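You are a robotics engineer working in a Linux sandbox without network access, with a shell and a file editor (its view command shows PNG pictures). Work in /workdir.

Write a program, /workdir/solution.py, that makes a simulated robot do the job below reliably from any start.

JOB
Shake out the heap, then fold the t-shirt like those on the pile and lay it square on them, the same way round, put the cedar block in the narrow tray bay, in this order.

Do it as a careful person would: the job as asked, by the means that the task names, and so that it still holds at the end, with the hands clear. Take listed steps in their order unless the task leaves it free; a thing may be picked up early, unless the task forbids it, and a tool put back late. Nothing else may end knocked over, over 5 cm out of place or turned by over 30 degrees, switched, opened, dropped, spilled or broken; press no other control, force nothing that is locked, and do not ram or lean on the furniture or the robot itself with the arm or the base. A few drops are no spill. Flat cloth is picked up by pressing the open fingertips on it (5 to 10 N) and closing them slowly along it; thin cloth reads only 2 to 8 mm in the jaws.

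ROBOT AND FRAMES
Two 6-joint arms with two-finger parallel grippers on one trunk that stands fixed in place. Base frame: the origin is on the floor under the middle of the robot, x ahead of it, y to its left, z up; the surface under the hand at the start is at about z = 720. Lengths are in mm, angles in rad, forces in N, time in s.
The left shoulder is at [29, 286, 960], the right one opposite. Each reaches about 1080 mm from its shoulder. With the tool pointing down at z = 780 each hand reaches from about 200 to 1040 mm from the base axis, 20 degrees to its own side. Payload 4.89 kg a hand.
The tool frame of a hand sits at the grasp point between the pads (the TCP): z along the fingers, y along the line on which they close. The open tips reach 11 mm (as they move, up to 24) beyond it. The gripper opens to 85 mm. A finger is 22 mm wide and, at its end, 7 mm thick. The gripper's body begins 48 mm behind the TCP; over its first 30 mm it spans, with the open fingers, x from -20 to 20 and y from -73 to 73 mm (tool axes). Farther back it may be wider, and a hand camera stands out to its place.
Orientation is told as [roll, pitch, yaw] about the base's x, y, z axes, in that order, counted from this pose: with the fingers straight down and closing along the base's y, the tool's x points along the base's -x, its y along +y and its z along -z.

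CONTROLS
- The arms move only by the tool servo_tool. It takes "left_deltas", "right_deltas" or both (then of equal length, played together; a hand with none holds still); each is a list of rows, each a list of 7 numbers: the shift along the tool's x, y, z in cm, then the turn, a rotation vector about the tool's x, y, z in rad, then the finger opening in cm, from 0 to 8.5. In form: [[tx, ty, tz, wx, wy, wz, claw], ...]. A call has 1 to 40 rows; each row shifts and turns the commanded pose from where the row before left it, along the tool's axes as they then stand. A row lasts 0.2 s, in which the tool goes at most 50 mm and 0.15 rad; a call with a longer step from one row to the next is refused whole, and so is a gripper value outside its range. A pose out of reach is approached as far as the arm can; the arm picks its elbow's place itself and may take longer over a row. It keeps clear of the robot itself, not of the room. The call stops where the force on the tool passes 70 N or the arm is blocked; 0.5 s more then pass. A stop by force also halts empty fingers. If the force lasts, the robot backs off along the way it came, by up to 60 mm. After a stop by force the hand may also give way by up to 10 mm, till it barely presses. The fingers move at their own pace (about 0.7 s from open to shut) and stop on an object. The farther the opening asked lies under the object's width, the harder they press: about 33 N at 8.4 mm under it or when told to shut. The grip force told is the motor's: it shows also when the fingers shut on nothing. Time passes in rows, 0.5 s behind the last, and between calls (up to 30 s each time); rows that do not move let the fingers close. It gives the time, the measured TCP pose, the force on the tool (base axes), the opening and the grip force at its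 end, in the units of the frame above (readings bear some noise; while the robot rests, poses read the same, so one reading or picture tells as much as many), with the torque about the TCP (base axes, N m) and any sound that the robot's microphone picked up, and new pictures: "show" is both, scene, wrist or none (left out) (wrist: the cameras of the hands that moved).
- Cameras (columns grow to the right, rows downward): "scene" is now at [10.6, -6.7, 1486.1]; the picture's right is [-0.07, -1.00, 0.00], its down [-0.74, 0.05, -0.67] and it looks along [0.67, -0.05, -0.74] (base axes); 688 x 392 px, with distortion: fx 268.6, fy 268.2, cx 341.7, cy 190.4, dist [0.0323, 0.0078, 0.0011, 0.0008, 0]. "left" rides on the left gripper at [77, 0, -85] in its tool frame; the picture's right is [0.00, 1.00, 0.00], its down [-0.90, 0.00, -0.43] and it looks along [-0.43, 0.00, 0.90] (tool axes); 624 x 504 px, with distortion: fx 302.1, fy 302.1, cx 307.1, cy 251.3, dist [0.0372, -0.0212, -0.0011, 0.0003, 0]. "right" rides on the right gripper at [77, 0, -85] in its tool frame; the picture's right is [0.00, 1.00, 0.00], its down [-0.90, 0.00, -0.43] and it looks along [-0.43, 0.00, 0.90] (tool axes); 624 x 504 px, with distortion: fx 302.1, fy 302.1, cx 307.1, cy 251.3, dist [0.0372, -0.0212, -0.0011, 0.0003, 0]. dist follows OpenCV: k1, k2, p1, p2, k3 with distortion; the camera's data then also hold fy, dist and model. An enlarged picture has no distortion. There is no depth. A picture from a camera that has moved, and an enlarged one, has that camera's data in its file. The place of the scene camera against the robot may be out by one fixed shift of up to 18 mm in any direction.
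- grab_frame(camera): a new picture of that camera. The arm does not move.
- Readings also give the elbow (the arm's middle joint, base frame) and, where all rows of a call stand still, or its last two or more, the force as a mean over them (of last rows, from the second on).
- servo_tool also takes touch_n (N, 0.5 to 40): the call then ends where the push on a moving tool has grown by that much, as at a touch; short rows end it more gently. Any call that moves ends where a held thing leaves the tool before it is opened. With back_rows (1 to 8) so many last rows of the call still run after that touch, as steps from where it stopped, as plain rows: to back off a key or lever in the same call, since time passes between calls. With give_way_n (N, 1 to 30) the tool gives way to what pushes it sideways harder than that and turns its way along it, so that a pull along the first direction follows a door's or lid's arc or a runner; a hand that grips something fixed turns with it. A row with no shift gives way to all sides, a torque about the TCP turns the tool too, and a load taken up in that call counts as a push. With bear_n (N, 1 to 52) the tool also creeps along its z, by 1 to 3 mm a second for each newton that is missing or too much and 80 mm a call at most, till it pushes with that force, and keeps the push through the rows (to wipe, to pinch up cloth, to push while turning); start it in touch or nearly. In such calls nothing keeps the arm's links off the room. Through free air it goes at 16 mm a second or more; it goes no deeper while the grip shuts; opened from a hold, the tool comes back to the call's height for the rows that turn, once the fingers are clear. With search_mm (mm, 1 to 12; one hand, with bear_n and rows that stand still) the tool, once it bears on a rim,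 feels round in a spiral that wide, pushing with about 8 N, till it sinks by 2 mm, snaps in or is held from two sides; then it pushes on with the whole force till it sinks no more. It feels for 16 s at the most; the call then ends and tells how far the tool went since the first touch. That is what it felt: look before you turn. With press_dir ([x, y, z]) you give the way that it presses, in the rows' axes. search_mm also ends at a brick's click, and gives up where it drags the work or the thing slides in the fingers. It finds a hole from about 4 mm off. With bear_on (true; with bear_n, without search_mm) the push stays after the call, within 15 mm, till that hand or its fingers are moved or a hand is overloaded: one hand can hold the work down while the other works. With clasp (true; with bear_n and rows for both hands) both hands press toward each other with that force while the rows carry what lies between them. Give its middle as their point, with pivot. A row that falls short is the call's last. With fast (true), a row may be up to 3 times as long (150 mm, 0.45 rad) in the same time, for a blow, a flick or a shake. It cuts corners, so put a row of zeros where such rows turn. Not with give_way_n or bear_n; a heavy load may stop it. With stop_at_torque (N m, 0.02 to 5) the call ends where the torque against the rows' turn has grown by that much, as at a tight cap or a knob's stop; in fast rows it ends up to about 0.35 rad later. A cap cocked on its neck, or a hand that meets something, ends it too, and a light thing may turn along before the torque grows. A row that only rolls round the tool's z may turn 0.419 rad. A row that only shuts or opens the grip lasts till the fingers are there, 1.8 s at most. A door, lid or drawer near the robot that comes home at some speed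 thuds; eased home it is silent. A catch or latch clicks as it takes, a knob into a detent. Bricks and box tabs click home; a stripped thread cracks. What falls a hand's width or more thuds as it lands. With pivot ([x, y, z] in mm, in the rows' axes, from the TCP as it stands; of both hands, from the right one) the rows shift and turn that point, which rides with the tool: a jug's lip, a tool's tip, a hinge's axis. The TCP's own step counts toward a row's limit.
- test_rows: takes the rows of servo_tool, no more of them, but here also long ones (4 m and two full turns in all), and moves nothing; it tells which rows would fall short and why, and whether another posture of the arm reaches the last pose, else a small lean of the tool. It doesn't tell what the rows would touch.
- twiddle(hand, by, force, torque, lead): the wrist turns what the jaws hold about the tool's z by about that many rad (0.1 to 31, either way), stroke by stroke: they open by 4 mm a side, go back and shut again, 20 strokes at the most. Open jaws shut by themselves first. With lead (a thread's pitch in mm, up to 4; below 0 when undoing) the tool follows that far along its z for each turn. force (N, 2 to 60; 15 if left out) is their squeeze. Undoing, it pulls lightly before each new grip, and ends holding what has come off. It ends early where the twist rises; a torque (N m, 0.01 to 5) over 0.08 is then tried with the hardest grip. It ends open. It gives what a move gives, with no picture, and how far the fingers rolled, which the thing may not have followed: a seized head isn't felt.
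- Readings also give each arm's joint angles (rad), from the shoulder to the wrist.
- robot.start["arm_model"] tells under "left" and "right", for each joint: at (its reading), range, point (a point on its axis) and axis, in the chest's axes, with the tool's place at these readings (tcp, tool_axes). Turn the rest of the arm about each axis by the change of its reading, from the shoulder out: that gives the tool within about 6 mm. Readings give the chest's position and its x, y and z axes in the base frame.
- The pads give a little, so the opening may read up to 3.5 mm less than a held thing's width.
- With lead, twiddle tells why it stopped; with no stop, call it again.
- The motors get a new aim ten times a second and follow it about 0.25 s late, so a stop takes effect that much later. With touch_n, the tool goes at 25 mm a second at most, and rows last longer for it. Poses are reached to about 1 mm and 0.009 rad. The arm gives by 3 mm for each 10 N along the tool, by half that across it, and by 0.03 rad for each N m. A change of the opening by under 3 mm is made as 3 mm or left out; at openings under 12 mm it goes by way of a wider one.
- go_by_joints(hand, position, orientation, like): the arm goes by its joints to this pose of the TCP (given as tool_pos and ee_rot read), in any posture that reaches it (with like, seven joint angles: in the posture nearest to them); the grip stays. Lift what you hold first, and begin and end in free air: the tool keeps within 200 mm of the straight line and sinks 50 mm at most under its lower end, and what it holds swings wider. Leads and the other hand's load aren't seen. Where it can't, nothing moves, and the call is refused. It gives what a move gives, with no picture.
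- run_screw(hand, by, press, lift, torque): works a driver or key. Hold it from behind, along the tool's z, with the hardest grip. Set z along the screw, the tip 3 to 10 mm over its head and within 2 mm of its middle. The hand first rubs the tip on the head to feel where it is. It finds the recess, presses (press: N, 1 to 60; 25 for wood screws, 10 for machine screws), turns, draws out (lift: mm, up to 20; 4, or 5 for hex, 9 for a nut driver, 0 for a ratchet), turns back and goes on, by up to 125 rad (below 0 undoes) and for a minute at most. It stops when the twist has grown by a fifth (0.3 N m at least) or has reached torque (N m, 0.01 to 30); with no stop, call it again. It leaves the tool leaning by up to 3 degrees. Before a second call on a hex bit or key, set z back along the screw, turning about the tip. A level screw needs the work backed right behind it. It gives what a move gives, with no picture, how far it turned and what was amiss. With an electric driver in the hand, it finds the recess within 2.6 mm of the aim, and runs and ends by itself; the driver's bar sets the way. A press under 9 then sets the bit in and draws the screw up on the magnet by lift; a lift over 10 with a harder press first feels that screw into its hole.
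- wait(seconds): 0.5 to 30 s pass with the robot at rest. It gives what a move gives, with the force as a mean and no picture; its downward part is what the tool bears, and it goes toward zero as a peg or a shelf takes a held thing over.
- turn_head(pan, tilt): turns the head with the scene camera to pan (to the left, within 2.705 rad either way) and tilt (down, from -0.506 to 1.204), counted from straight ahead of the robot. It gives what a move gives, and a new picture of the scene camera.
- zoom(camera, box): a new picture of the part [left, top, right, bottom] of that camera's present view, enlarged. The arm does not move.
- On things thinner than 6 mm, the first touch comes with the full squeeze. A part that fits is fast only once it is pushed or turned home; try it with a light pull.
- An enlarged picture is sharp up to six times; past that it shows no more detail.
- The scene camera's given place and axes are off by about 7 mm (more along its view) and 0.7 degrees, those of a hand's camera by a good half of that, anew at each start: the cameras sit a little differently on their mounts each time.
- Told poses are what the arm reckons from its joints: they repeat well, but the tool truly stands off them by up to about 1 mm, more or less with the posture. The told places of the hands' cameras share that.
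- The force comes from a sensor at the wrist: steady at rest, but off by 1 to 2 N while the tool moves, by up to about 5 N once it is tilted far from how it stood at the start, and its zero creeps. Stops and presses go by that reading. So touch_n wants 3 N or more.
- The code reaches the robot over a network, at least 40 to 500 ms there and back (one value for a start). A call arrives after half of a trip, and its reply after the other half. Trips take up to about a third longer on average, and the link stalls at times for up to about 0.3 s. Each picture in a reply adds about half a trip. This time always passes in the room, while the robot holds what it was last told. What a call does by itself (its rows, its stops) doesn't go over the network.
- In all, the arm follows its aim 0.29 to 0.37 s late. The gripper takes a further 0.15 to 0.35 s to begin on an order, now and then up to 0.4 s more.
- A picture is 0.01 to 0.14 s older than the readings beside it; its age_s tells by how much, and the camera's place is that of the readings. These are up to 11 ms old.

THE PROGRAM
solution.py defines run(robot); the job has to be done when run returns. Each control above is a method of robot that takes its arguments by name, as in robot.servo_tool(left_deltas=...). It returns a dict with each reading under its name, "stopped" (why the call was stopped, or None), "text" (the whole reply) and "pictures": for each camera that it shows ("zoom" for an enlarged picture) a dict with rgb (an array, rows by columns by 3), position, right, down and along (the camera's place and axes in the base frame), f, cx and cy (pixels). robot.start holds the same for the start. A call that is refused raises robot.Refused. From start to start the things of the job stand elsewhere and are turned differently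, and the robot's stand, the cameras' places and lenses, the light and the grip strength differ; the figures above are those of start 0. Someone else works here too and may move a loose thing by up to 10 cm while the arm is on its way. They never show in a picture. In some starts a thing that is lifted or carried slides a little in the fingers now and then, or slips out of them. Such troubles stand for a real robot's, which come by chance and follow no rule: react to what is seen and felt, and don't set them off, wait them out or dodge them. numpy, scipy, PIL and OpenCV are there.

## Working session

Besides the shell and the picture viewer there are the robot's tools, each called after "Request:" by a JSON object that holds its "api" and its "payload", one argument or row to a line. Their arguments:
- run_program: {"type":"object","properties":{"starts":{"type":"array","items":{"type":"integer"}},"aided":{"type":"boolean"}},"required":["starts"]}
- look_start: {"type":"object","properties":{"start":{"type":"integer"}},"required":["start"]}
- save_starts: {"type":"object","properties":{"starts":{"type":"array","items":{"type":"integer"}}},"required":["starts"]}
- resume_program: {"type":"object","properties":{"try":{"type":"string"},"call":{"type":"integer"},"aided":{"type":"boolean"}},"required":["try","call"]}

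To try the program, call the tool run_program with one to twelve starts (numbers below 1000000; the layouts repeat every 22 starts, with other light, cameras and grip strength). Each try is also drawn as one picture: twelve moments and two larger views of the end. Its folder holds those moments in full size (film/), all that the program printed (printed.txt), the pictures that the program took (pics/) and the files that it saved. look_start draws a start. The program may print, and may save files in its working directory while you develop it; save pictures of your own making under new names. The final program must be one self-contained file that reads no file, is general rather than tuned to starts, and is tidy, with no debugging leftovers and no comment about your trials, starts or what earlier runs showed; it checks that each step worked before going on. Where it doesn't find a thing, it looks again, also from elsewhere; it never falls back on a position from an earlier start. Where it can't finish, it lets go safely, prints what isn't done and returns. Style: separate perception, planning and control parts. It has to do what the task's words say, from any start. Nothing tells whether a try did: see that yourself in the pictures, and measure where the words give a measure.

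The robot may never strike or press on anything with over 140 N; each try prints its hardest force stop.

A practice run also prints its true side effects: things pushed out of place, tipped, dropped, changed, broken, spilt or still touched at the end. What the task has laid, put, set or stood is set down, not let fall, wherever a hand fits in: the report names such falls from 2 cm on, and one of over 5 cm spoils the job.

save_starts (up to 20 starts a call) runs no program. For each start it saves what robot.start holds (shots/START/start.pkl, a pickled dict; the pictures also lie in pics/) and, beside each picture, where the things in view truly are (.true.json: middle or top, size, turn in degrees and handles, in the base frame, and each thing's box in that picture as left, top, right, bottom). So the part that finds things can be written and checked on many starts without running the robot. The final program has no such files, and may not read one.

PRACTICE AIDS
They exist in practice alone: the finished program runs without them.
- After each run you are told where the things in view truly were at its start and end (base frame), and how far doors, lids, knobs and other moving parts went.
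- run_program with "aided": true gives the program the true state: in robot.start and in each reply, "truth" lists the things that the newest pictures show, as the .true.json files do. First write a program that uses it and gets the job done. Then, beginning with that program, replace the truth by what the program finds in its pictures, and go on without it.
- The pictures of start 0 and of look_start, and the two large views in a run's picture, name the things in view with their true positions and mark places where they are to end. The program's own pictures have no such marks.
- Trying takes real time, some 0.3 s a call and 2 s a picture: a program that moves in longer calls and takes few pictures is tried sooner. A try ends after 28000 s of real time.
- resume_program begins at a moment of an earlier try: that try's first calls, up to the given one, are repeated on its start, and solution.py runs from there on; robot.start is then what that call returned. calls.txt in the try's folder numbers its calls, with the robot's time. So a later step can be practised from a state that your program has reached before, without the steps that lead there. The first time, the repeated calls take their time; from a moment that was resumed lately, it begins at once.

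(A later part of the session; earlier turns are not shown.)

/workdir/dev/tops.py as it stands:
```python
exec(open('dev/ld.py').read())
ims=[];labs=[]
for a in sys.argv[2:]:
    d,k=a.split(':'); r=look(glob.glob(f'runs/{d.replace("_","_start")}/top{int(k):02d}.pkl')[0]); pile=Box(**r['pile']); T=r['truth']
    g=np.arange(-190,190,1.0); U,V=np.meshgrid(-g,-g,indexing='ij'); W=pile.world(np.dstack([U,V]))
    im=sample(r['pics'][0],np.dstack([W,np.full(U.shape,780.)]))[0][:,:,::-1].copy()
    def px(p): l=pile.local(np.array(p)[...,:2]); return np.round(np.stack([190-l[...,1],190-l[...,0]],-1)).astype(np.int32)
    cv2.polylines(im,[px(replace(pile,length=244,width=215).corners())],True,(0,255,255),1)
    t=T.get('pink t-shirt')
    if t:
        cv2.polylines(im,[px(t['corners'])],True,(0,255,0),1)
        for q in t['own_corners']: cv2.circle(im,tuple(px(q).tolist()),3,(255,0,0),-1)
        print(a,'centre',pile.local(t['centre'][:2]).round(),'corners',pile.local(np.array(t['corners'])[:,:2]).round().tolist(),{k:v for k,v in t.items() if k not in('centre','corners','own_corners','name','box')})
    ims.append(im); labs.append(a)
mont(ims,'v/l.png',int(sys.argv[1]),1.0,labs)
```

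Request:
{"api": "run_program", "payload": {
  "starts": [0,1,3,5,7,9,11,13,15,17,19,20],
  "aided": true
}}

```text
start 0: the program ran to its end; ended at 412 s after 165 calls; force stops 0; side effects: none; picture: runs/014_start0/film.png
truly, at the start (base frame, mm): pink t-shirt middle [695.0, 29.0, 755.0], its own corners (two of the hem, then the upper outer ends) [[700.0, 110.0, 722.0], [718.0, 34.0, 721.0], [597.0, 12.0, 721.0], [768.0, 90.0, 723.0]], the middle of its top edge [642.0, -62.0, 721.0], 17% lying open; cedar block middle [540.0, 277.0, 731.0], turned -103.0 degrees; narrow tray bay top [566.0, -317.0, 724.0], turned -112.0 degrees; folded pink t-shirt middle [724.0, -376.0, 755.0], turned -111.0 degrees; white clothes tray middle [699.0, -370.0, 728.0], turned -112.0 degrees
truly, at the end (base frame, mm): pink t-shirt middle [717.0, -370.0, 780.0], its own corners (two of the hem, then the upper outer ends) [[859.0, -304.0, 760.0], [750.0, -465.0, 787.0], [725.0, -443.0, 779.0], [745.0, -383.0, 780.0]], the middle of its top edge [840.0, -403.0, 767.0], 31% lying open; cedar block middle [570.0, -316.0, 735.0], turned -112.0 degrees; narrow tray bay top [569.0, -316.0, 724.0], turned -112.0 degrees; folded pink t-shirt middle [727.0, -376.0, 755.0], turned -111.0 degrees; white clothes tray middle [702.0, -370.0, 728.0], turned -112.0 degrees; folded black t-shirt middle [731.0, -381.0, 734.0], turned -113.0 degrees

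start 1: the program ran to its end; ended at 484 s after 202 calls; force stops 0; side effects: none; picture: runs/014_start1/film.png
truly, at the start (base frame, mm): pink t-shirt middle [718.0, 52.0, 755.0], its own corners (two of the hem, then the upper outer ends) [[665.0, 112.0, 722.0], [731.0, 72.0, 721.0], [661.0, -29.0, 721.0], [727.0, 147.0, 723.0]], the middle of its top edge [745.0, -50.0, 721.0], 17% lying open; cedar block middle [428.0, 141.0, 731.0], turned -16.0 degrees; narrow tray bay top [870.0, -337.0, 724.0], turned -50.0 degrees
truly, at the end (base frame, mm): pink t-shirt middle [997.0, -236.0, 777.0], its own corners (two of the hem, then the upper outer ends) [[992.0, -108.0, 769.0], [1118.0, -245.0, 776.0], [1069.0, -269.0, 775.0], [1046.0, -216.0, 772.0]], the middle of its top edge [1101.0, -152.0, 765.0], 31% lying open; cedar block middle [877.0, -339.0, 735.0], turned -50.0 degrees; narrow tray bay top [879.0, -339.0, 724.0], turned -50.0 degrees

start 3: the program ran to its end; ended at 423 s after 190 calls; force stops 0; side effects: none; picture: runs/014_start3/film.png
truly, at the start (base frame, mm): pink t-shirt middle [795.0, 129.0, 755.0], its own corners (two of the hem, then the upper outer ends) [[800.0, 210.0, 722.0], [818.0, 134.0, 721.0], [697.0, 112.0, 721.0], [868.0, 190.0, 723.0]], the middle of its top edge [742.0, 38.0, 721.0], 17% lying open; cedar block middle [642.0, 394.0, 731.0], turned -75.0 degrees; narrow tray bay top [681.0, -364.0, 724.0], turned -66.0 degrees; folded pink t-shirt middle [834.0, -292.0, 755.0], turned -66.0 degrees; white clothes tray middle [812.0, -306.0, 728.0], turned -66.0 degrees; folded black t-shirt middle [842.0, -293.0, 734.0], turned -67.0 degrees
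truly, at the end (base frame, mm): pink t-shirt middle [828.0, -286.0, 778.0], its own corners (two of the hem, then the upper outer ends) [[833.0, -176.0, 738.0], [912.0, -351.0, 783.0], [880.0, -305.0, 777.0], [867.0, -258.0, 780.0]], the middle of its top edge [942.0, -220.0, 759.0], 33% lying open; cedar block middle [686.0, -364.0, 735.0], turned -66.0 degrees; narrow tray bay top [683.0, -364.0, 724.0], turned -67.0 degrees

start 5: the program ran to its end; ended at 537 s after 232 calls; force stops 0; side effects: none; picture: runs/014_start5/film.png
truly, at the start (base frame, mm): pink t-shirt middle [645.0, 79.0, 755.0], its own corners (two of the hem, then the upper outer ends) [[650.0, 160.0, 722.0], [668.0, 84.0, 721.0], [547.0, 62.0, 721.0], [718.0, 140.0, 723.0]], the middle of its top edge [592.0, -12.0, 721.0], 17% lying open; cedar block middle [503.0, 328.0, 731.0], turned -110.0 degrees; narrow tray bay top [505.0, -324.0, 724.0], turned -112.0 degrees; folded pink t-shirt middle [663.0, -384.0, 755.0], turned -112.0 degrees; white clothes tray middle [638.0, -378.0, 728.0], turned -112.0 degrees; folded black t-shirt middle [667.0, -390.0, 734.0], turned -113.0 degrees
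truly, at the end (base frame, mm): pink t-shirt middle [669.0, -382.0, 776.0], its own corners (two of the hem, then the upper outer ends) [[768.0, -300.0, 728.0], [700.0, -510.0, 776.0], [697.0, -494.0, 787.0], [741.0, -308.0, 781.0]], the middle of its top edge [779.0, -443.0, 749.0], 33% lying open; cedar block middle [509.0, -323.0, 735.0], turned -112.0 degrees; narrow tray bay top [504.0, -323.0, 724.0], turned -114.0 degrees; folded pink t-shirt middle [660.0, -388.0, 755.0], turned -113.0 degrees; white clothes tray middle [635.0, -381.0, 728.0], turned -114.0 degrees; folded black t-shirt middle [664.0, -392.0, 734.0], turned -114.0 degrees

start 7: the program ran to its end; ended at 465 s after 189 calls; force stops 0; side effects: none; picture: runs/014_start7/film.png
truly, at the start (base frame, mm): pink t-shirt middle [873.0, -202.0, 755.0], its own corners (two of the hem, then the upper outer ends) [[793.0, -195.0, 722.0], [869.0, -179.0, 721.0], [886.0, -301.0, 721.0], [815.0, -127.0, 723.0]], the middle of its top edge [964.0, -257.0, 722.0], 17% lying open; cedar block middle [538.0, 309.0, 731.0], turned -67.0 degrees; narrow tray bay top [537.0, -489.0, 724.0], turned -93.0 degrees; folded pink t-shirt middle [706.0, -494.0, 755.0], turned -92.0 degrees; white clothes tray middle [681.0, -496.0, 728.0], turned -93.0 degrees; folded black t-shirt middle [712.0, -501.0, 734.0], turned -94.0 degrees
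truly, at the end (base frame, mm): pink t-shirt middle [706.0, -489.0, 775.0], its own corners (two of the hem, then the upper outer ends) [[771.0, -394.0, 735.0], [744.0, -609.0, 733.0], [768.0, -507.0, 775.0], [757.0, -457.0, 775.0]], the middle of its top edge [833.0, -484.0, 757.0], 35% lying open; cedar block middle [543.0, -488.0, 735.0], turned -93.0 degrees; narrow tray bay top [538.0, -488.0, 724.0], turned -93.0 degrees; folded pink t-shirt middle [707.0, -494.0, 755.0], turned -93.0 degrees; white clothes tray middle [681.0, -497.0, 728.0], turned -93.0 degrees; folded black t-shirt middle [713.0, -501.0, 734.0], turned -94.0 degrees

start 9: the program ran to its end; ended at 326 s after 163 calls; force stops 0; side effects: none; picture: runs/014_start9/film.png
truly, at the start (base frame, mm): pink t-shirt middle [725.0, 97.0, 755.0], its own corners (two of the hem, then the upper outer ends) [[720.0, 16.0, 722.0], [702.0, 92.0, 721.0], [823.0, 114.0, 721.0], [652.0, 36.0, 723.0]], the middle of its top edge [778.0, 188.0, 721.0], 17% lying open; cedar block middle [584.0, 314.0, 731.0], turned -57.0 degrees; narrow tray bay top [608.0, -334.0, 724.0], turned -89.0 degrees; folded pink t-shirt middle [776.0, -329.0, 755.0], turned -89.0 degrees; white clothes tray middle [751.0, -332.0, 728.0], turned -89.0 degrees; folded black t-shirt middle [784.0, -332.0, 734.0], turned -90.0 degrees
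truly, at the end (base frame, mm): pink t-shirt middle [774.0, -326.0, 779.0], its own corners (two of the hem, then the upper outer ends) [[870.0, -219.0, 766.0], [857.0, -404.0, 776.0], [785.0, -377.0, 780.0], [789.0, -279.0, 775.0]], the middle of its top edge [904.0, -312.0, 758.0], 30% lying open; cedar block middle [612.0, -336.0, 735.0], turned -90.0 degrees; narrow tray bay top [611.0, -336.0, 724.0], turned -90.0 degrees; folded pink t-shirt middle [779.0, -332.0, 755.0], turned -89.0 degrees; white clothes tray middle [755.0, -336.0, 728.0], turned -90.0 degrees; folded black t-shirt middle [786.0, -335.0, 734.0], turned -90.0 degrees

start 11: the program ran to its end; ended at 367 s after 150 calls; force stops 0; side effects: none; picture: runs/014_start11/film.png
truly, at the start (base frame, mm): pink t-shirt middle [656.0, 15.0, 755.0], its own corners (two of the hem, then the upper outer ends) [[710.0, -45.0, 722.0], [644.0, -4.0, 721.0], [714.0, 97.0, 721.0], [648.0, -79.0, 723.0]], the middle of its top edge [629.0, 117.0, 721.0], 17% lying open; cedar block middle [401.0, 81.0, 731.0], turned -53.0 degrees; narrow tray bay top [886.0, -391.0, 724.0], turned -40.0 degrees
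truly, at the end (base frame, mm): pink t-shirt middle [1000.0, -266.0, 778.0], its own corners (two of the hem, then the upper outer ends) [[996.0, -129.0, 769.0], [1131.0, -261.0, 770.0], [1076.0, -295.0, 774.0], [979.0, -205.0, 774.0]], the middle of its top edge [1072.0, -159.0, 765.0], 31% lying open; cedar block middle [899.0, -391.0, 735.0], turned -39.0 degrees; narrow tray bay top [897.0, -392.0, 724.0], turned -40.0 degrees

start 13: the program ran to its end; ended at 353 s after 151 calls; force stops 0; side effects: none; picture: runs/014_start13/film.png
truly, at the start (base frame, mm): pink t-shirt middle [683.0, 17.0, 755.0], its own corners (two of the hem, then the upper outer ends) [[629.0, 77.0, 722.0], [696.0, 36.0, 721.0], [625.0, -64.0, 721.0], [692.0, 111.0, 723.0]], the middle of its top edge [710.0, -85.0, 721.0], 17% lying open; cedar block middle [441.0, 79.0, 731.0], turned -33.0 degrees; narrow tray bay top [904.0, -387.0, 724.0], turned -59.0 degrees
truly, at the end (base frame, mm): pink t-shirt middle [1045.0, -297.0, 777.0], its own corners (two of the hem, then the upper outer ends) [[1056.0, -182.0, 767.0], [1190.0, -340.0, 763.0], [1105.0, -339.0, 772.0], [1022.0, -197.0, 771.0]], the middle of its top edge [1138.0, -231.0, 774.0], 31% lying open; cedar block middle [914.0, -383.0, 735.0], turned -59.0 degrees; narrow tray bay top [911.0, -386.0, 724.0], turned -59.0 degrees

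start 15: the program ran to its end; ended at 492 s after 209 calls; force stops 0; side effects: none; picture: runs/014_start15/film.png
truly, at the start (base frame, mm): pink t-shirt middle [718.0, -18.0, 755.0], its own corners (two of the hem, then the upper outer ends) [[665.0, 42.0, 722.0], [731.0, 1.0, 721.0], [661.0, -100.0, 721.0], [727.0, 76.0, 723.0]], the middle of its top edge [745.0, -120.0, 721.0], 17% lying open; cedar block middle [456.0, 26.0, 731.0], turned -81.0 degrees; narrow tray bay top [971.0, -474.0, 724.0], turned -42.0 degrees
truly, at the end (base frame, mm): pink t-shirt middle [1079.0, -352.0, 781.0], its own corners (two of the hem, then the upper outer ends) [[1091.0, -201.0, 776.0], [1186.0, -351.0, 768.0], [1141.0, -351.0, 780.0], [1086.0, -348.0, 782.0]], the middle of its top edge [1160.0, -257.0, 768.0], 30% lying open; cedar block middle [943.0, -436.0, 735.0], turned -42.0 degrees; narrow tray bay top [972.0, -468.0, 724.0], turned -41.0 degrees

start 17: the program ran to its end; ended at 531 s after 217 calls; force stops 0; side effects: none; picture: runs/014_start17/film.png
truly, at the start (base frame, mm): pink t-shirt middle [793.0, -157.0, 755.0], its own corners (two of the hem, then the upper outer ends) [[712.0, -152.0, 722.0], [788.0, -134.0, 721.0], [809.0, -256.0, 721.0], [733.0, -84.0, 723.0]], the middle of its top edge [885.0, -209.0, 722.0], 17% lying open; cedar block middle [501.0, 318.0, 731.0], turned -75.0 degrees; narrow tray bay top [497.0, -442.0, 724.0], turned -91.0 degrees; folded pink t-shirt middle [666.0, -440.0, 755.0], turned -90.0 degrees; folded black t-shirt middle [672.0, -444.0, 734.0], turned -91.0 degrees; white clothes tray middle [641.0, -443.0, 728.0], turned -91.0 degrees
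truly, at the end (base frame, mm): pink t-shirt middle [668.0, -439.0, 778.0], its own corners (two of the hem, then the upper outer ends) [[775.0, -319.0, 754.0], [747.0, -530.0, 771.0], [711.0, -506.0, 777.0], [720.0, -379.0, 773.0]], the middle of its top edge [792.0, -435.0, 755.0], 31% lying open; cedar block middle [497.0, -439.0, 735.0], turned -91.0 degrees; narrow tray bay top [497.0, -440.0, 724.0], turned -91.0 degrees; folded pink t-shirt middle [665.0, -439.0, 755.0], turned -90.0 degrees; white clothes tray middle [641.0, -442.0, 728.0], turned -91.0 degrees; folded black t-shirt middle [671.0, -443.0, 734.0], turned -91.0 degrees

start 19: the program ran to its end; ended at 410 s after 181 calls; force stops 0; side effects: none; picture: runs/014_start19/film.png
truly, at the start (base frame, mm): pink t-shirt middle [775.0, 147.0, 755.0], its own corners (two of the hem, then the upper outer ends) [[770.0, 66.0, 722.0], [752.0, 142.0, 721.0], [873.0, 164.0, 721.0], [702.0, 86.0, 723.0]], the middle of its top edge [828.0, 238.0, 721.0], 17% lying open; cedar block middle [621.0, 396.0, 731.0], turned -84.0 degrees; narrow tray bay top [615.0, -340.0, 724.0], turned -94.0 degrees; folded pink t-shirt middle [784.0, -347.0, 755.0], turned -93.0 degrees; white clothes tray middle [758.0, -349.0, 728.0], turned -94.0 degrees; folded black t-shirt middle [790.0, -354.0, 734.0], turned -94.0 degrees
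truly, at the end (base frame, mm): pink t-shirt middle [785.0, -356.0, 779.0], its own corners (two of the hem, then the upper outer ends) [[862.0, -267.0, 767.0], [859.0, -450.0, 769.0], [829.0, -396.0, 774.0], [811.0, -322.0, 773.0]], the middle of its top edge [915.0, -353.0, 752.0], 30% lying open; cedar block middle [616.0, -350.0, 735.0], turned -94.0 degrees; narrow tray bay top [616.0, -350.0, 724.0], turned -94.0 degrees; folded pink t-shirt middle [784.0, -357.0, 755.0], turned -93.0 degrees; white clothes tray middle [759.0, -359.0, 728.0], turned -94.0 degrees

start 20: the program ran to its end; ended at 380 s after 172 calls; force stops 0; side effects: none; picture: runs/014_start20/film.png
truly, at the start (base frame, mm): pink t-shirt middle [842.0, -203.0, 755.0], its own corners (two of the hem, then the upper outer ends) [[761.0, -197.0, 722.0], [838.0, -180.0, 721.0], [856.0, -302.0, 721.0], [783.0, -129.0, 723.0]], the middle of its top edge [933.0, -258.0, 722.0], 17% lying open; cedar block middle [521.0, 281.0, 731.0], turned -106.0 degrees; narrow tray bay top [529.0, -479.0, 724.0], turned -100.0 degrees; folded pink t-shirt middle [696.0, -505.0, 755.0], turned -100.0 degrees; white clothes tray middle [670.0, -504.0, 728.0], turned -100.0 degrees; folded black t-shirt middle [701.0, -518.0, 734.0], turned -101.0 degrees
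truly, at the end (base frame, mm): pink t-shirt middle [685.0, 119.0, 731.0], its own corners (two of the hem, then the upper outer ends) [[848.0, -44.0, 751.0], [546.0, -71.0, 730.0], [487.0, 202.0, 725.0], [870.0, 191.0, 721.0]], the middle of its top edge [683.0, 145.0, 722.0], 52% lying open; cedar block middle [521.0, 281.0, 731.0], turned -106.0 degrees; narrow tray bay top [529.0, -479.0, 724.0], turned -100.0 degrees
```

```bash
cd /workdir; python3 dev/brief.py 014 | cut -c1-900; python3 dev/tops.py 4 $(for n in 0 1 3 5 7 9 11 13 15 17 19; do echo 014_$n:1; done) | cut -c1-200
```

```text
0: [1:a28] f4.5 HEAP TAIL [2:a37] TAIL [3:a83] AWAY s569 [4:a114] f.21 c.05 AWAY s526 [5:a126] f.79 c.06 HEM s329 ptF CHG [6:a100] s328 [7:a170] f.08 flaw8 flaw8 SIDE [8:a138] SIDE [9:a98] strip 469x211 fill0.99 out13 CROSS [10:a50] packet 238x217 fill0.97 out4 TRAY LAY <STACK over 20 print [0. 2.] top 801.0> <PAT [798, 797]> <STACK over 20 print [-0.  2.] top 800.0> TRAY BLK <end c165 t412 r2582>
1: [1:a29] f3.9 HEAP TAIL [2:a53] TAIL [3:a80] AWAY s550 [4:a101] f.69 c.14 AWAY s516 [5:a125] f.85 c.06 HEM s341 ptF CHG [6:a72] s340 [7:a154] f.21 flaw29 AWAY s474 [8:a124] f.89 c.08 HEM s341 ptT [9:a168] f.09 flaw14 flaw14 SIDE [10:a134] SIDE [11:a98] TUCK [12:a97] strip 470x210 fill0.98 out7 CROSS [13:a50] packet 237x216 fill0.97 out8 TRAY LAY <STACK over 17 print [7. 0.] top 802.0> <STACK over 17 print [ 7. -0.] top 802.0> TRAY BLK <end c202 t484 r2768>
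3: [1:a28] f4.4 HEAP TAIL [2:a47] TAIL [3:a70] AWAY s544 [4:a117] f.13 c.10 AWAY s538 [5:a125] f.81 c.08 HEM s334 ptF CHG [6:a88] s337 [7:a166] f.12 flaw8 flaw8 SLIDE [8:a167] f.13 flaw17 SIDE [9:a142] SIDE [10:a103] strip 471x223 fill0.98 out11 CROSS [11:a53] packet 244x220 fill0.98 out12 TRAY LAY <STACK over 41 print [12. 10.] top 808.0> <PAT [798, 796]> <STACK over 41 print [11. 11.] top 807.0> TRAY BLK BLK <end c190 t423 r2563>
5: [1:a28] f4.0 HEAP TAIL [2:a44] TAIL [3:a44] AWAY s488 [4:a103] f.56P c.10 HEM s154 [5:a71] f.60 TIP TAIL [6:a53] AWAY s536 [7:a96] f.99 c.11 TIP TAIL [8:a66] AWAY s540 [9:a107] f.51 c.10 HEM s328 ptF CHG [10:a87] s318 [11:a149] f.30 flaw35 HEM s314 ptT [12:a159] f.22 flaw14 flaw14 SIDE [13:a136] SIDE [14:a102] strip 474x219 fill0.98 out8 CROSS [15:a51] packet 241x217 fill0.98 out5 TRAY LAY <STACK over 35 print [ 19. -10.] top 804.0> <PAT [798, 794]> <STACK over 35 print [ 20. -10.] top 804.0> TRAY BLK <end c232 t537 r3245>
7: [1:a28] f4.2 HEAP TAIL [2:a47] TAIL [3:a71] AWAY s559 [4:a94] f.10 c.13 TIP TAIL [5:a74] AWAY s569 [6:a111] f.31 c.05 AWAY s511 [7:a123] f.86 c.10 HEM s325 ptF CHG [8:a88] s340 [9:a160] f.16 flaw22 flaw22 SIDE [10:a134] SIDE [11:a100] strip 472x215 fill0.99 out8 CROSS [12:a50] packet 240x215 fill0.97 out7 TRAY LAY <STACK over 35 print [13.  4.] top 800.0> <PAT [797, 793]> <STACK over 35 print [13.  3.] top 799.0> TRAY BLK <end c189 t465 r2715>
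9: [1:a28] f4.0 HEAP TAIL [2:a58] TAIL [3:a76] AWAY s524 [4:a127] f.81 c.03 AWAY s537 [5:a131] f.71 c.04 HEM s342 ptT [6:a170] f.11 flaw14 flaw14 SIDE [7:a137] SIDE [8:a101] strip 481x211 fill0.99 out9 CROSS [9:a50] packet 242x212 fill0.98 out7 TRAY LAY <STACK over 25 print [13. 12.] top 803.0> <PAT [797, 798]> <STACK over 25 print [13.  9.] top 803.0> TRAY BLK BLK <end c163 t326 r2055>
11: [1:a29] f3.5 HEAP TAIL [2:a48] TAIL [3:a85] AWAY s569 [4:a126] f.88P c.07 AWAY s534 [5:a130] f.72 c.08 HEM s331 ptT [6:a165] f.14 flaw12 flaw12 SIDE [7:a133] SIDE [8:a95] strip 475x201 fill1.00 out11 CROSS [9:a49] packet 242x205 fill0.98 out9 TRAY LAY <STACK over 14 print [ 6. -4.] top 800.0> <PAT [798, 798]> <STACK over 15 print [ 5. -3.] top 800.0> TRAY BLK <end c150 t367 r2245>
13: [1:a29] f3.7 HEAP TAIL [2:a47] TAIL [3:a68] AWAY s569 [4:a119] f.10P c.06 AWAY s551 [5:a126] f.79 c.07 HEM s336 ptT [6:a162] f.15 flaw21 flaw21 SIDE [7:a128] SIDE [8:a92] strip 454x201 fill1.01 out17 CROSS [9:a46] packet 223x208 fill0.98 out14 TRAY LAY <STACK over 22 print [-12.   3.] top 795.0> <PAT [799, 797]> <STACK over 22 print [-13.   4.] top 794.0> TRAY BLK <end c151 t353 r2378>
15: [1:a29] f3.9 HEAP TAIL [2:a49] TAIL [3:a86] AWAY s551 [4:a107] f.50 c.09 AWAY <spreading goes on after: what was held slipped out of the fingers> PUT [5:a60] f.72 TIP TAIL [6:a70] AWAY s553 [7:a107] f.46 c.09 AWAY s547 [8:a128] f.73 c.07 HEM s333 ptF CHG [9:a98] s318 [10:a161] f.14 flaw7 flaw7 SIDE [11:a134] SIDE [12:a97] strip 467x209 fill0.99 out11 CROSS [13:a50] packet 237x217 fill0.97 out10 TRAY LAY <STACK over 19 print [ 3. -3.] top 810.0> <PAT [798, 798]> <STACK over 19 print [ 2. -1.] top 809.0> TRAY BLK <end c209 t491 r2919>
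17: [1:a29] f3.9 HEAP TAIL [2:a52] TAIL [3:a84] AWAY s569 [4:a90] f.24 c.19 TIP TAIL [5:a46] AWAY s384 [6:a65] f.09 c.39 TIP TAIL [7:a88] AWAY s548 [8:a97] f.88 c.10 TIP TAIL [9:a76] AWAY s524 [10:a130] f.70 c.07 AWAY s536 [11:a133] f.62 c.06 HEM s323 ptT [12:a165] f.14 flaw11 flaw11 SIDE [13:a133] SIDE [14:a95] strip 474x201 fill1.00 out7 CROSS [15:a47] packet 237x203 fill0.98 out5 TRAY LAY <STACK over 16 print [11.  2.] top 799.0> <PAT [798, 798]> <STACK over 41 print [11.  2.] top 799.0> TRAY BLK <end c217 t530 r3254>
19: [1:a28] f4.5 HEAP TAIL [2:a54] TAIL [3:a76] AWAY s527 [4:a127] f.77 c.05 AWAY s540 [5:a131] f.68 c.06 HEM s335 ptT [6:a167] f.10 flaw7 flaw7 SIDE [7:a134] SIDE [8:a98] strip 476x207 fill1.00 out8 CROSS [9:a50] packet 242x209 fill0.98 out7 TRAY LAY <STACK over 21 print [20.  1.] top 805.0> <PAT [797, 798]> <STACK over 21 print [19.  1.] top 805.0> TRAY BLK BLK <the block is tried again after: stopped in row 15 (right hand): the held thing left the tool; the commanded po> BLK <end c181 t410 r2349>
20: [1:a29] f3.6 HEAP TAIL [2:a53] TAIL [3:a83] AWAY s560 [4:a93] f.13 c.14 TIP TAIL [5:a50] AWAY s409 [6:a67] f.84 c.29 TIP TAIL [7:a78] AWAY s570 [8:a91] f.21 c.18 TIP TAIL [9:a55] AWAY s522 [10:a76] f.23 c.45 TIP TAIL [11:a83] AWAY s569 [12:a119] f.12 c.09 AWAY s555 [13:a131] f.69 c.06 HEM s353 ptF CHG [14:a94] <spreading goes on after: the hem's corners were lost from sight> PUT <this attempt at the shirt ends: the shirt could not be spread flat> PUT <not done: the shirt does not lie neatly folded on the pile> <end c172 t380 r2929>
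014_0:1 centre [-8.  4.] corners [[-108.0, -104.0], [111.0, -94.0], [104.0, 121.0], [-106.0, 108.0]] {'top_z': 801.0, 'lies_open': 0.3, 'neck': [473.0, -273.0, 767.0]}
014_1:1 centre [-10.  -1.] corners [[100.0, -114.0], [101.0, 114.0], [-116.0, 108.0], [-116.0, -102.0]] {'top_z': 802.0, 'lies_open': 0.32, 'neck': [567.0, -127.0, 765.0]}
014_3:1 centre [-4. 11.] corners [[-101.0, -108.0], [118.0, -85.0], [109.0, 123.0], [-105.0, 109.0]] {'top_z': 808.0, 'lies_open': 0.32, 'neck': [591.0, -286.0, 761.0]}
014_5:1 centre [ 4. 10.] corners [[-108.0, -101.0], [112.0, -97.0], [119.0, 116.0], [-98.0, 113.0]] {'top_z': 804.0, 'lies_open': 0.33, 'neck': [409.0, -229.0, 750.0]}
014_7:1 centre [-1.  7.] corners [[-105.0, -107.0], [106.0, -103.0], [108.0, 139.0], [-102.0, 109.0]] {'top_z': 800.0, 'lies_open': 0.34, 'neck': [449.0, -290.0, 758.0]}
014_9:1 centre [-3.  5.] corners [[-103.0, -101.0], [120.0, -93.0], [117.0, 110.0], [-112.0, 101.0]] {'top_z': 803.0, 'lies_open': 0.3, 'neck': [560.0, -396.0, 758.0]}
014_11:1 centre [-4. -1.] corners [[124.0, -100.0], [106.0, 112.0], [-116.0, 99.0], [-101.0, -101.0]] {'top_z': 800.0, 'lies_open': 0.31, 'neck': [547.0, -187.0, 765.0]}
014_13:1 centre [-7.  3.] corners [[84.0, -124.0], [95.0, 113.0], [-106.0, 101.0], [-122.0, -99.0]] {'top_z': 795.0, 'lies_open': 0.3, 'neck': [576.0, -200.0, 774.0]}
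014_15:1 centre [-10.  -3.] corners [[96.0, -114.0], [109.0, 106.0], [-100.0, 110.0], [-113.0, -102.0]] {'top_z': 810.0, 'lies_open': 0.3, 'neck': [582.0, -212.0, 768.0]}
014_17:1 centre [1. 2.] corners [[-108.0, -98.0], [116.0, -96.0], [107.0, 123.0], [-103.0, 102.0]] {'top_z': 799.0, 'lies_open': 0.3, 'neck': [416.0, -206.0, 755.0]}
014_19:1 centre [-0.  2.] corners [[-100.0, -100.0], [127.0, -92.0], [108.0, 110.0], [-107.0, 95.0]] {'top_z': 805.0, 'lies_open': 0.3, 'neck': [578.0, -385.0, 754.0]}
```

View /workdir/v/l.png

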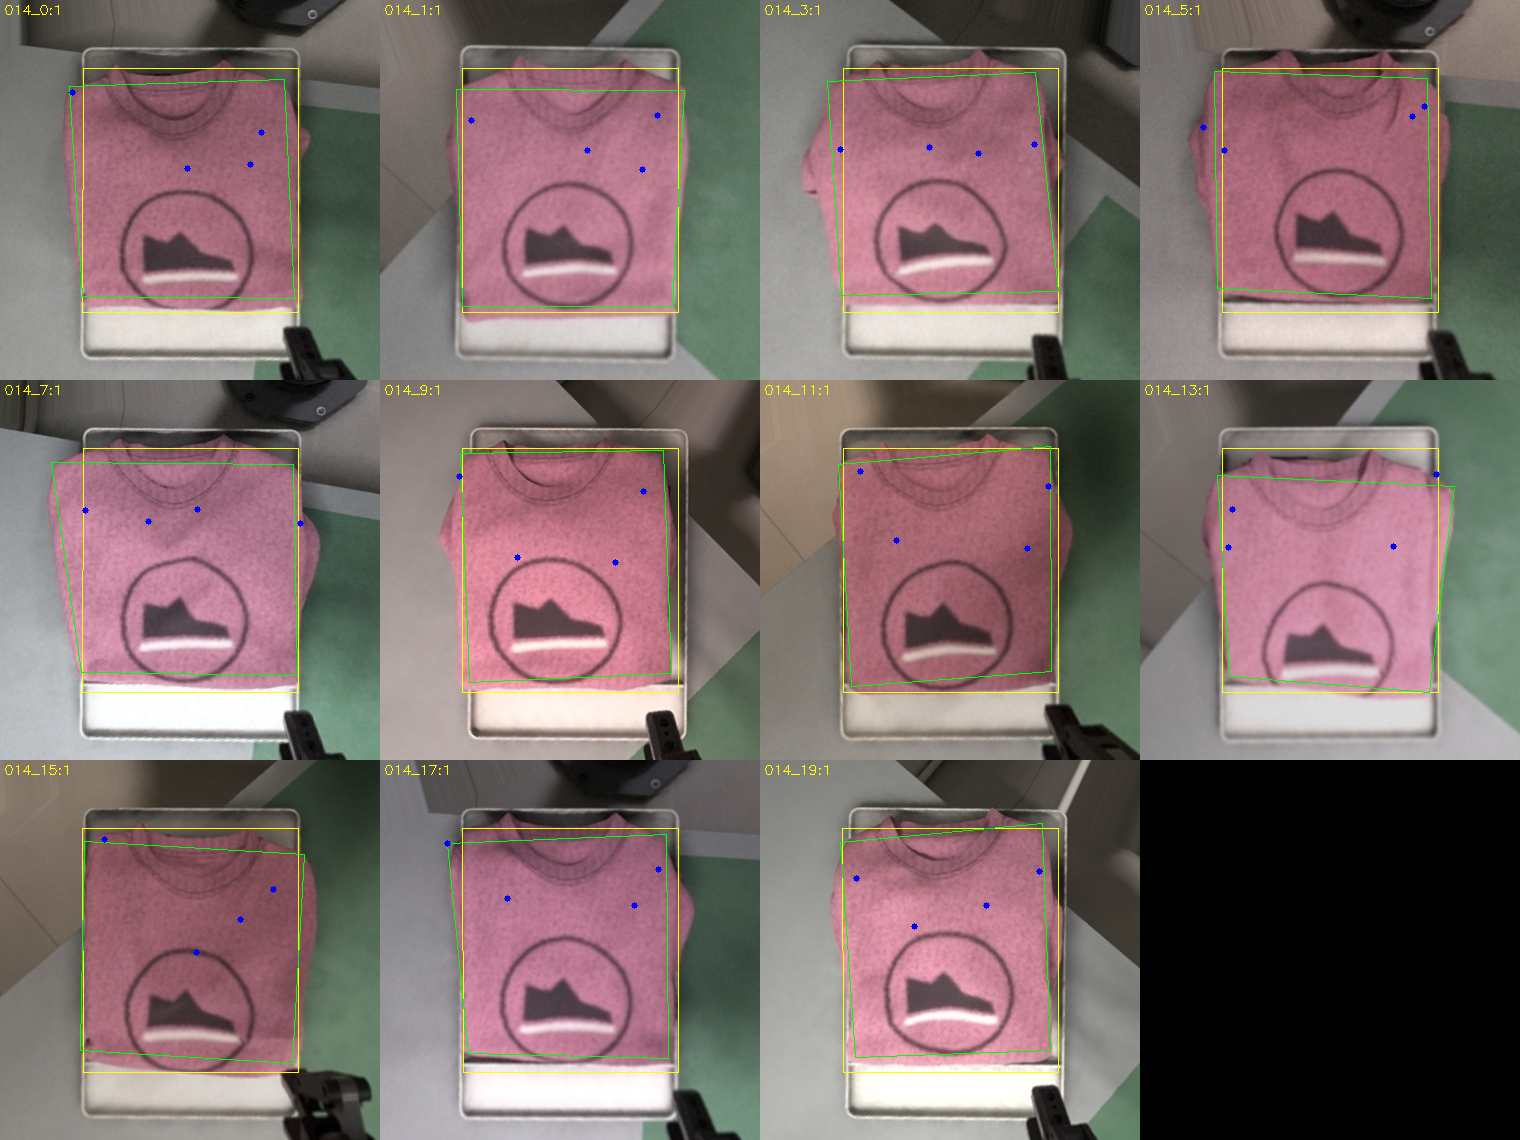

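```bash
cd /workdir; ls; wc -l src/*.py dev/*.py; cat build.sh; cat dev/var1.py
```

```text
build.sh
dev
pics
runs
shots
solution.py
src
start0
tools
v
   174 src/a_base.py
   424 src/b_see.py
   407 src/c_plan.py
   191 src/d_ctrl.py
   596 src/e_job.py
    19 dev/brief.py
    23 dev/colstat.py
    82 dev/debug.py
    38 dev/fitcaps.py
    13 dev/fitcaps2.py
     7 dev/geo.py
    26 dev/ld.py
    60 dev/lib0.py
   111 dev/lib1.py
    13 dev/looks.py
    92 dev/mock.py
    30 dev/mockhooks.py
    18 dev/seq.py
    14 dev/t_fit.py
     9 dev/t_flat.py
    11 dev/t_pile.py
    16 dev/t_plan.py
    19 dev/t_see.py
    15 dev/tops.py
    14 dev/var1.py
    18 dev/x_tray.py
     8 dev/x_up.py
  2448 total
#!/bin/bash
cd /workdir; cat src/a_base.py src/b_see.py src/c_plan.py src/d_ctrl.py src/e_job.py "$@" > solution.py; python3 -c "import solution" && wc -l solution.py

def _variant(robot):
    Spreader.ROUNDS=7
    put_shirt_on_pile.__defaults__=(1,)
_st=Stacker.stack
def _stack(self,packet):
    r=_st(self,packet); arms,pile=self.arms,self.place.pile
    for u in(-100,):
        poses={h:pinch_pose(h,pile.world((u,-78*SIDE[h])),heading(pile.angle),pile.angle+np.pi-SIDE[h]*np.pi/2,20.0) for h in HANDS}
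        if np.isfinite(effort(poses)):
            arms.press({h:p.raised(52) for h,p in poses.items()},6.0); note('PAT',[round(arms.reading[h+'_tool_pos'][2]) for h in HANDS])
    measure_stack(self.place.look_at_tray(),self.place.pile)
    return True
Stacker.stack=_stack
```

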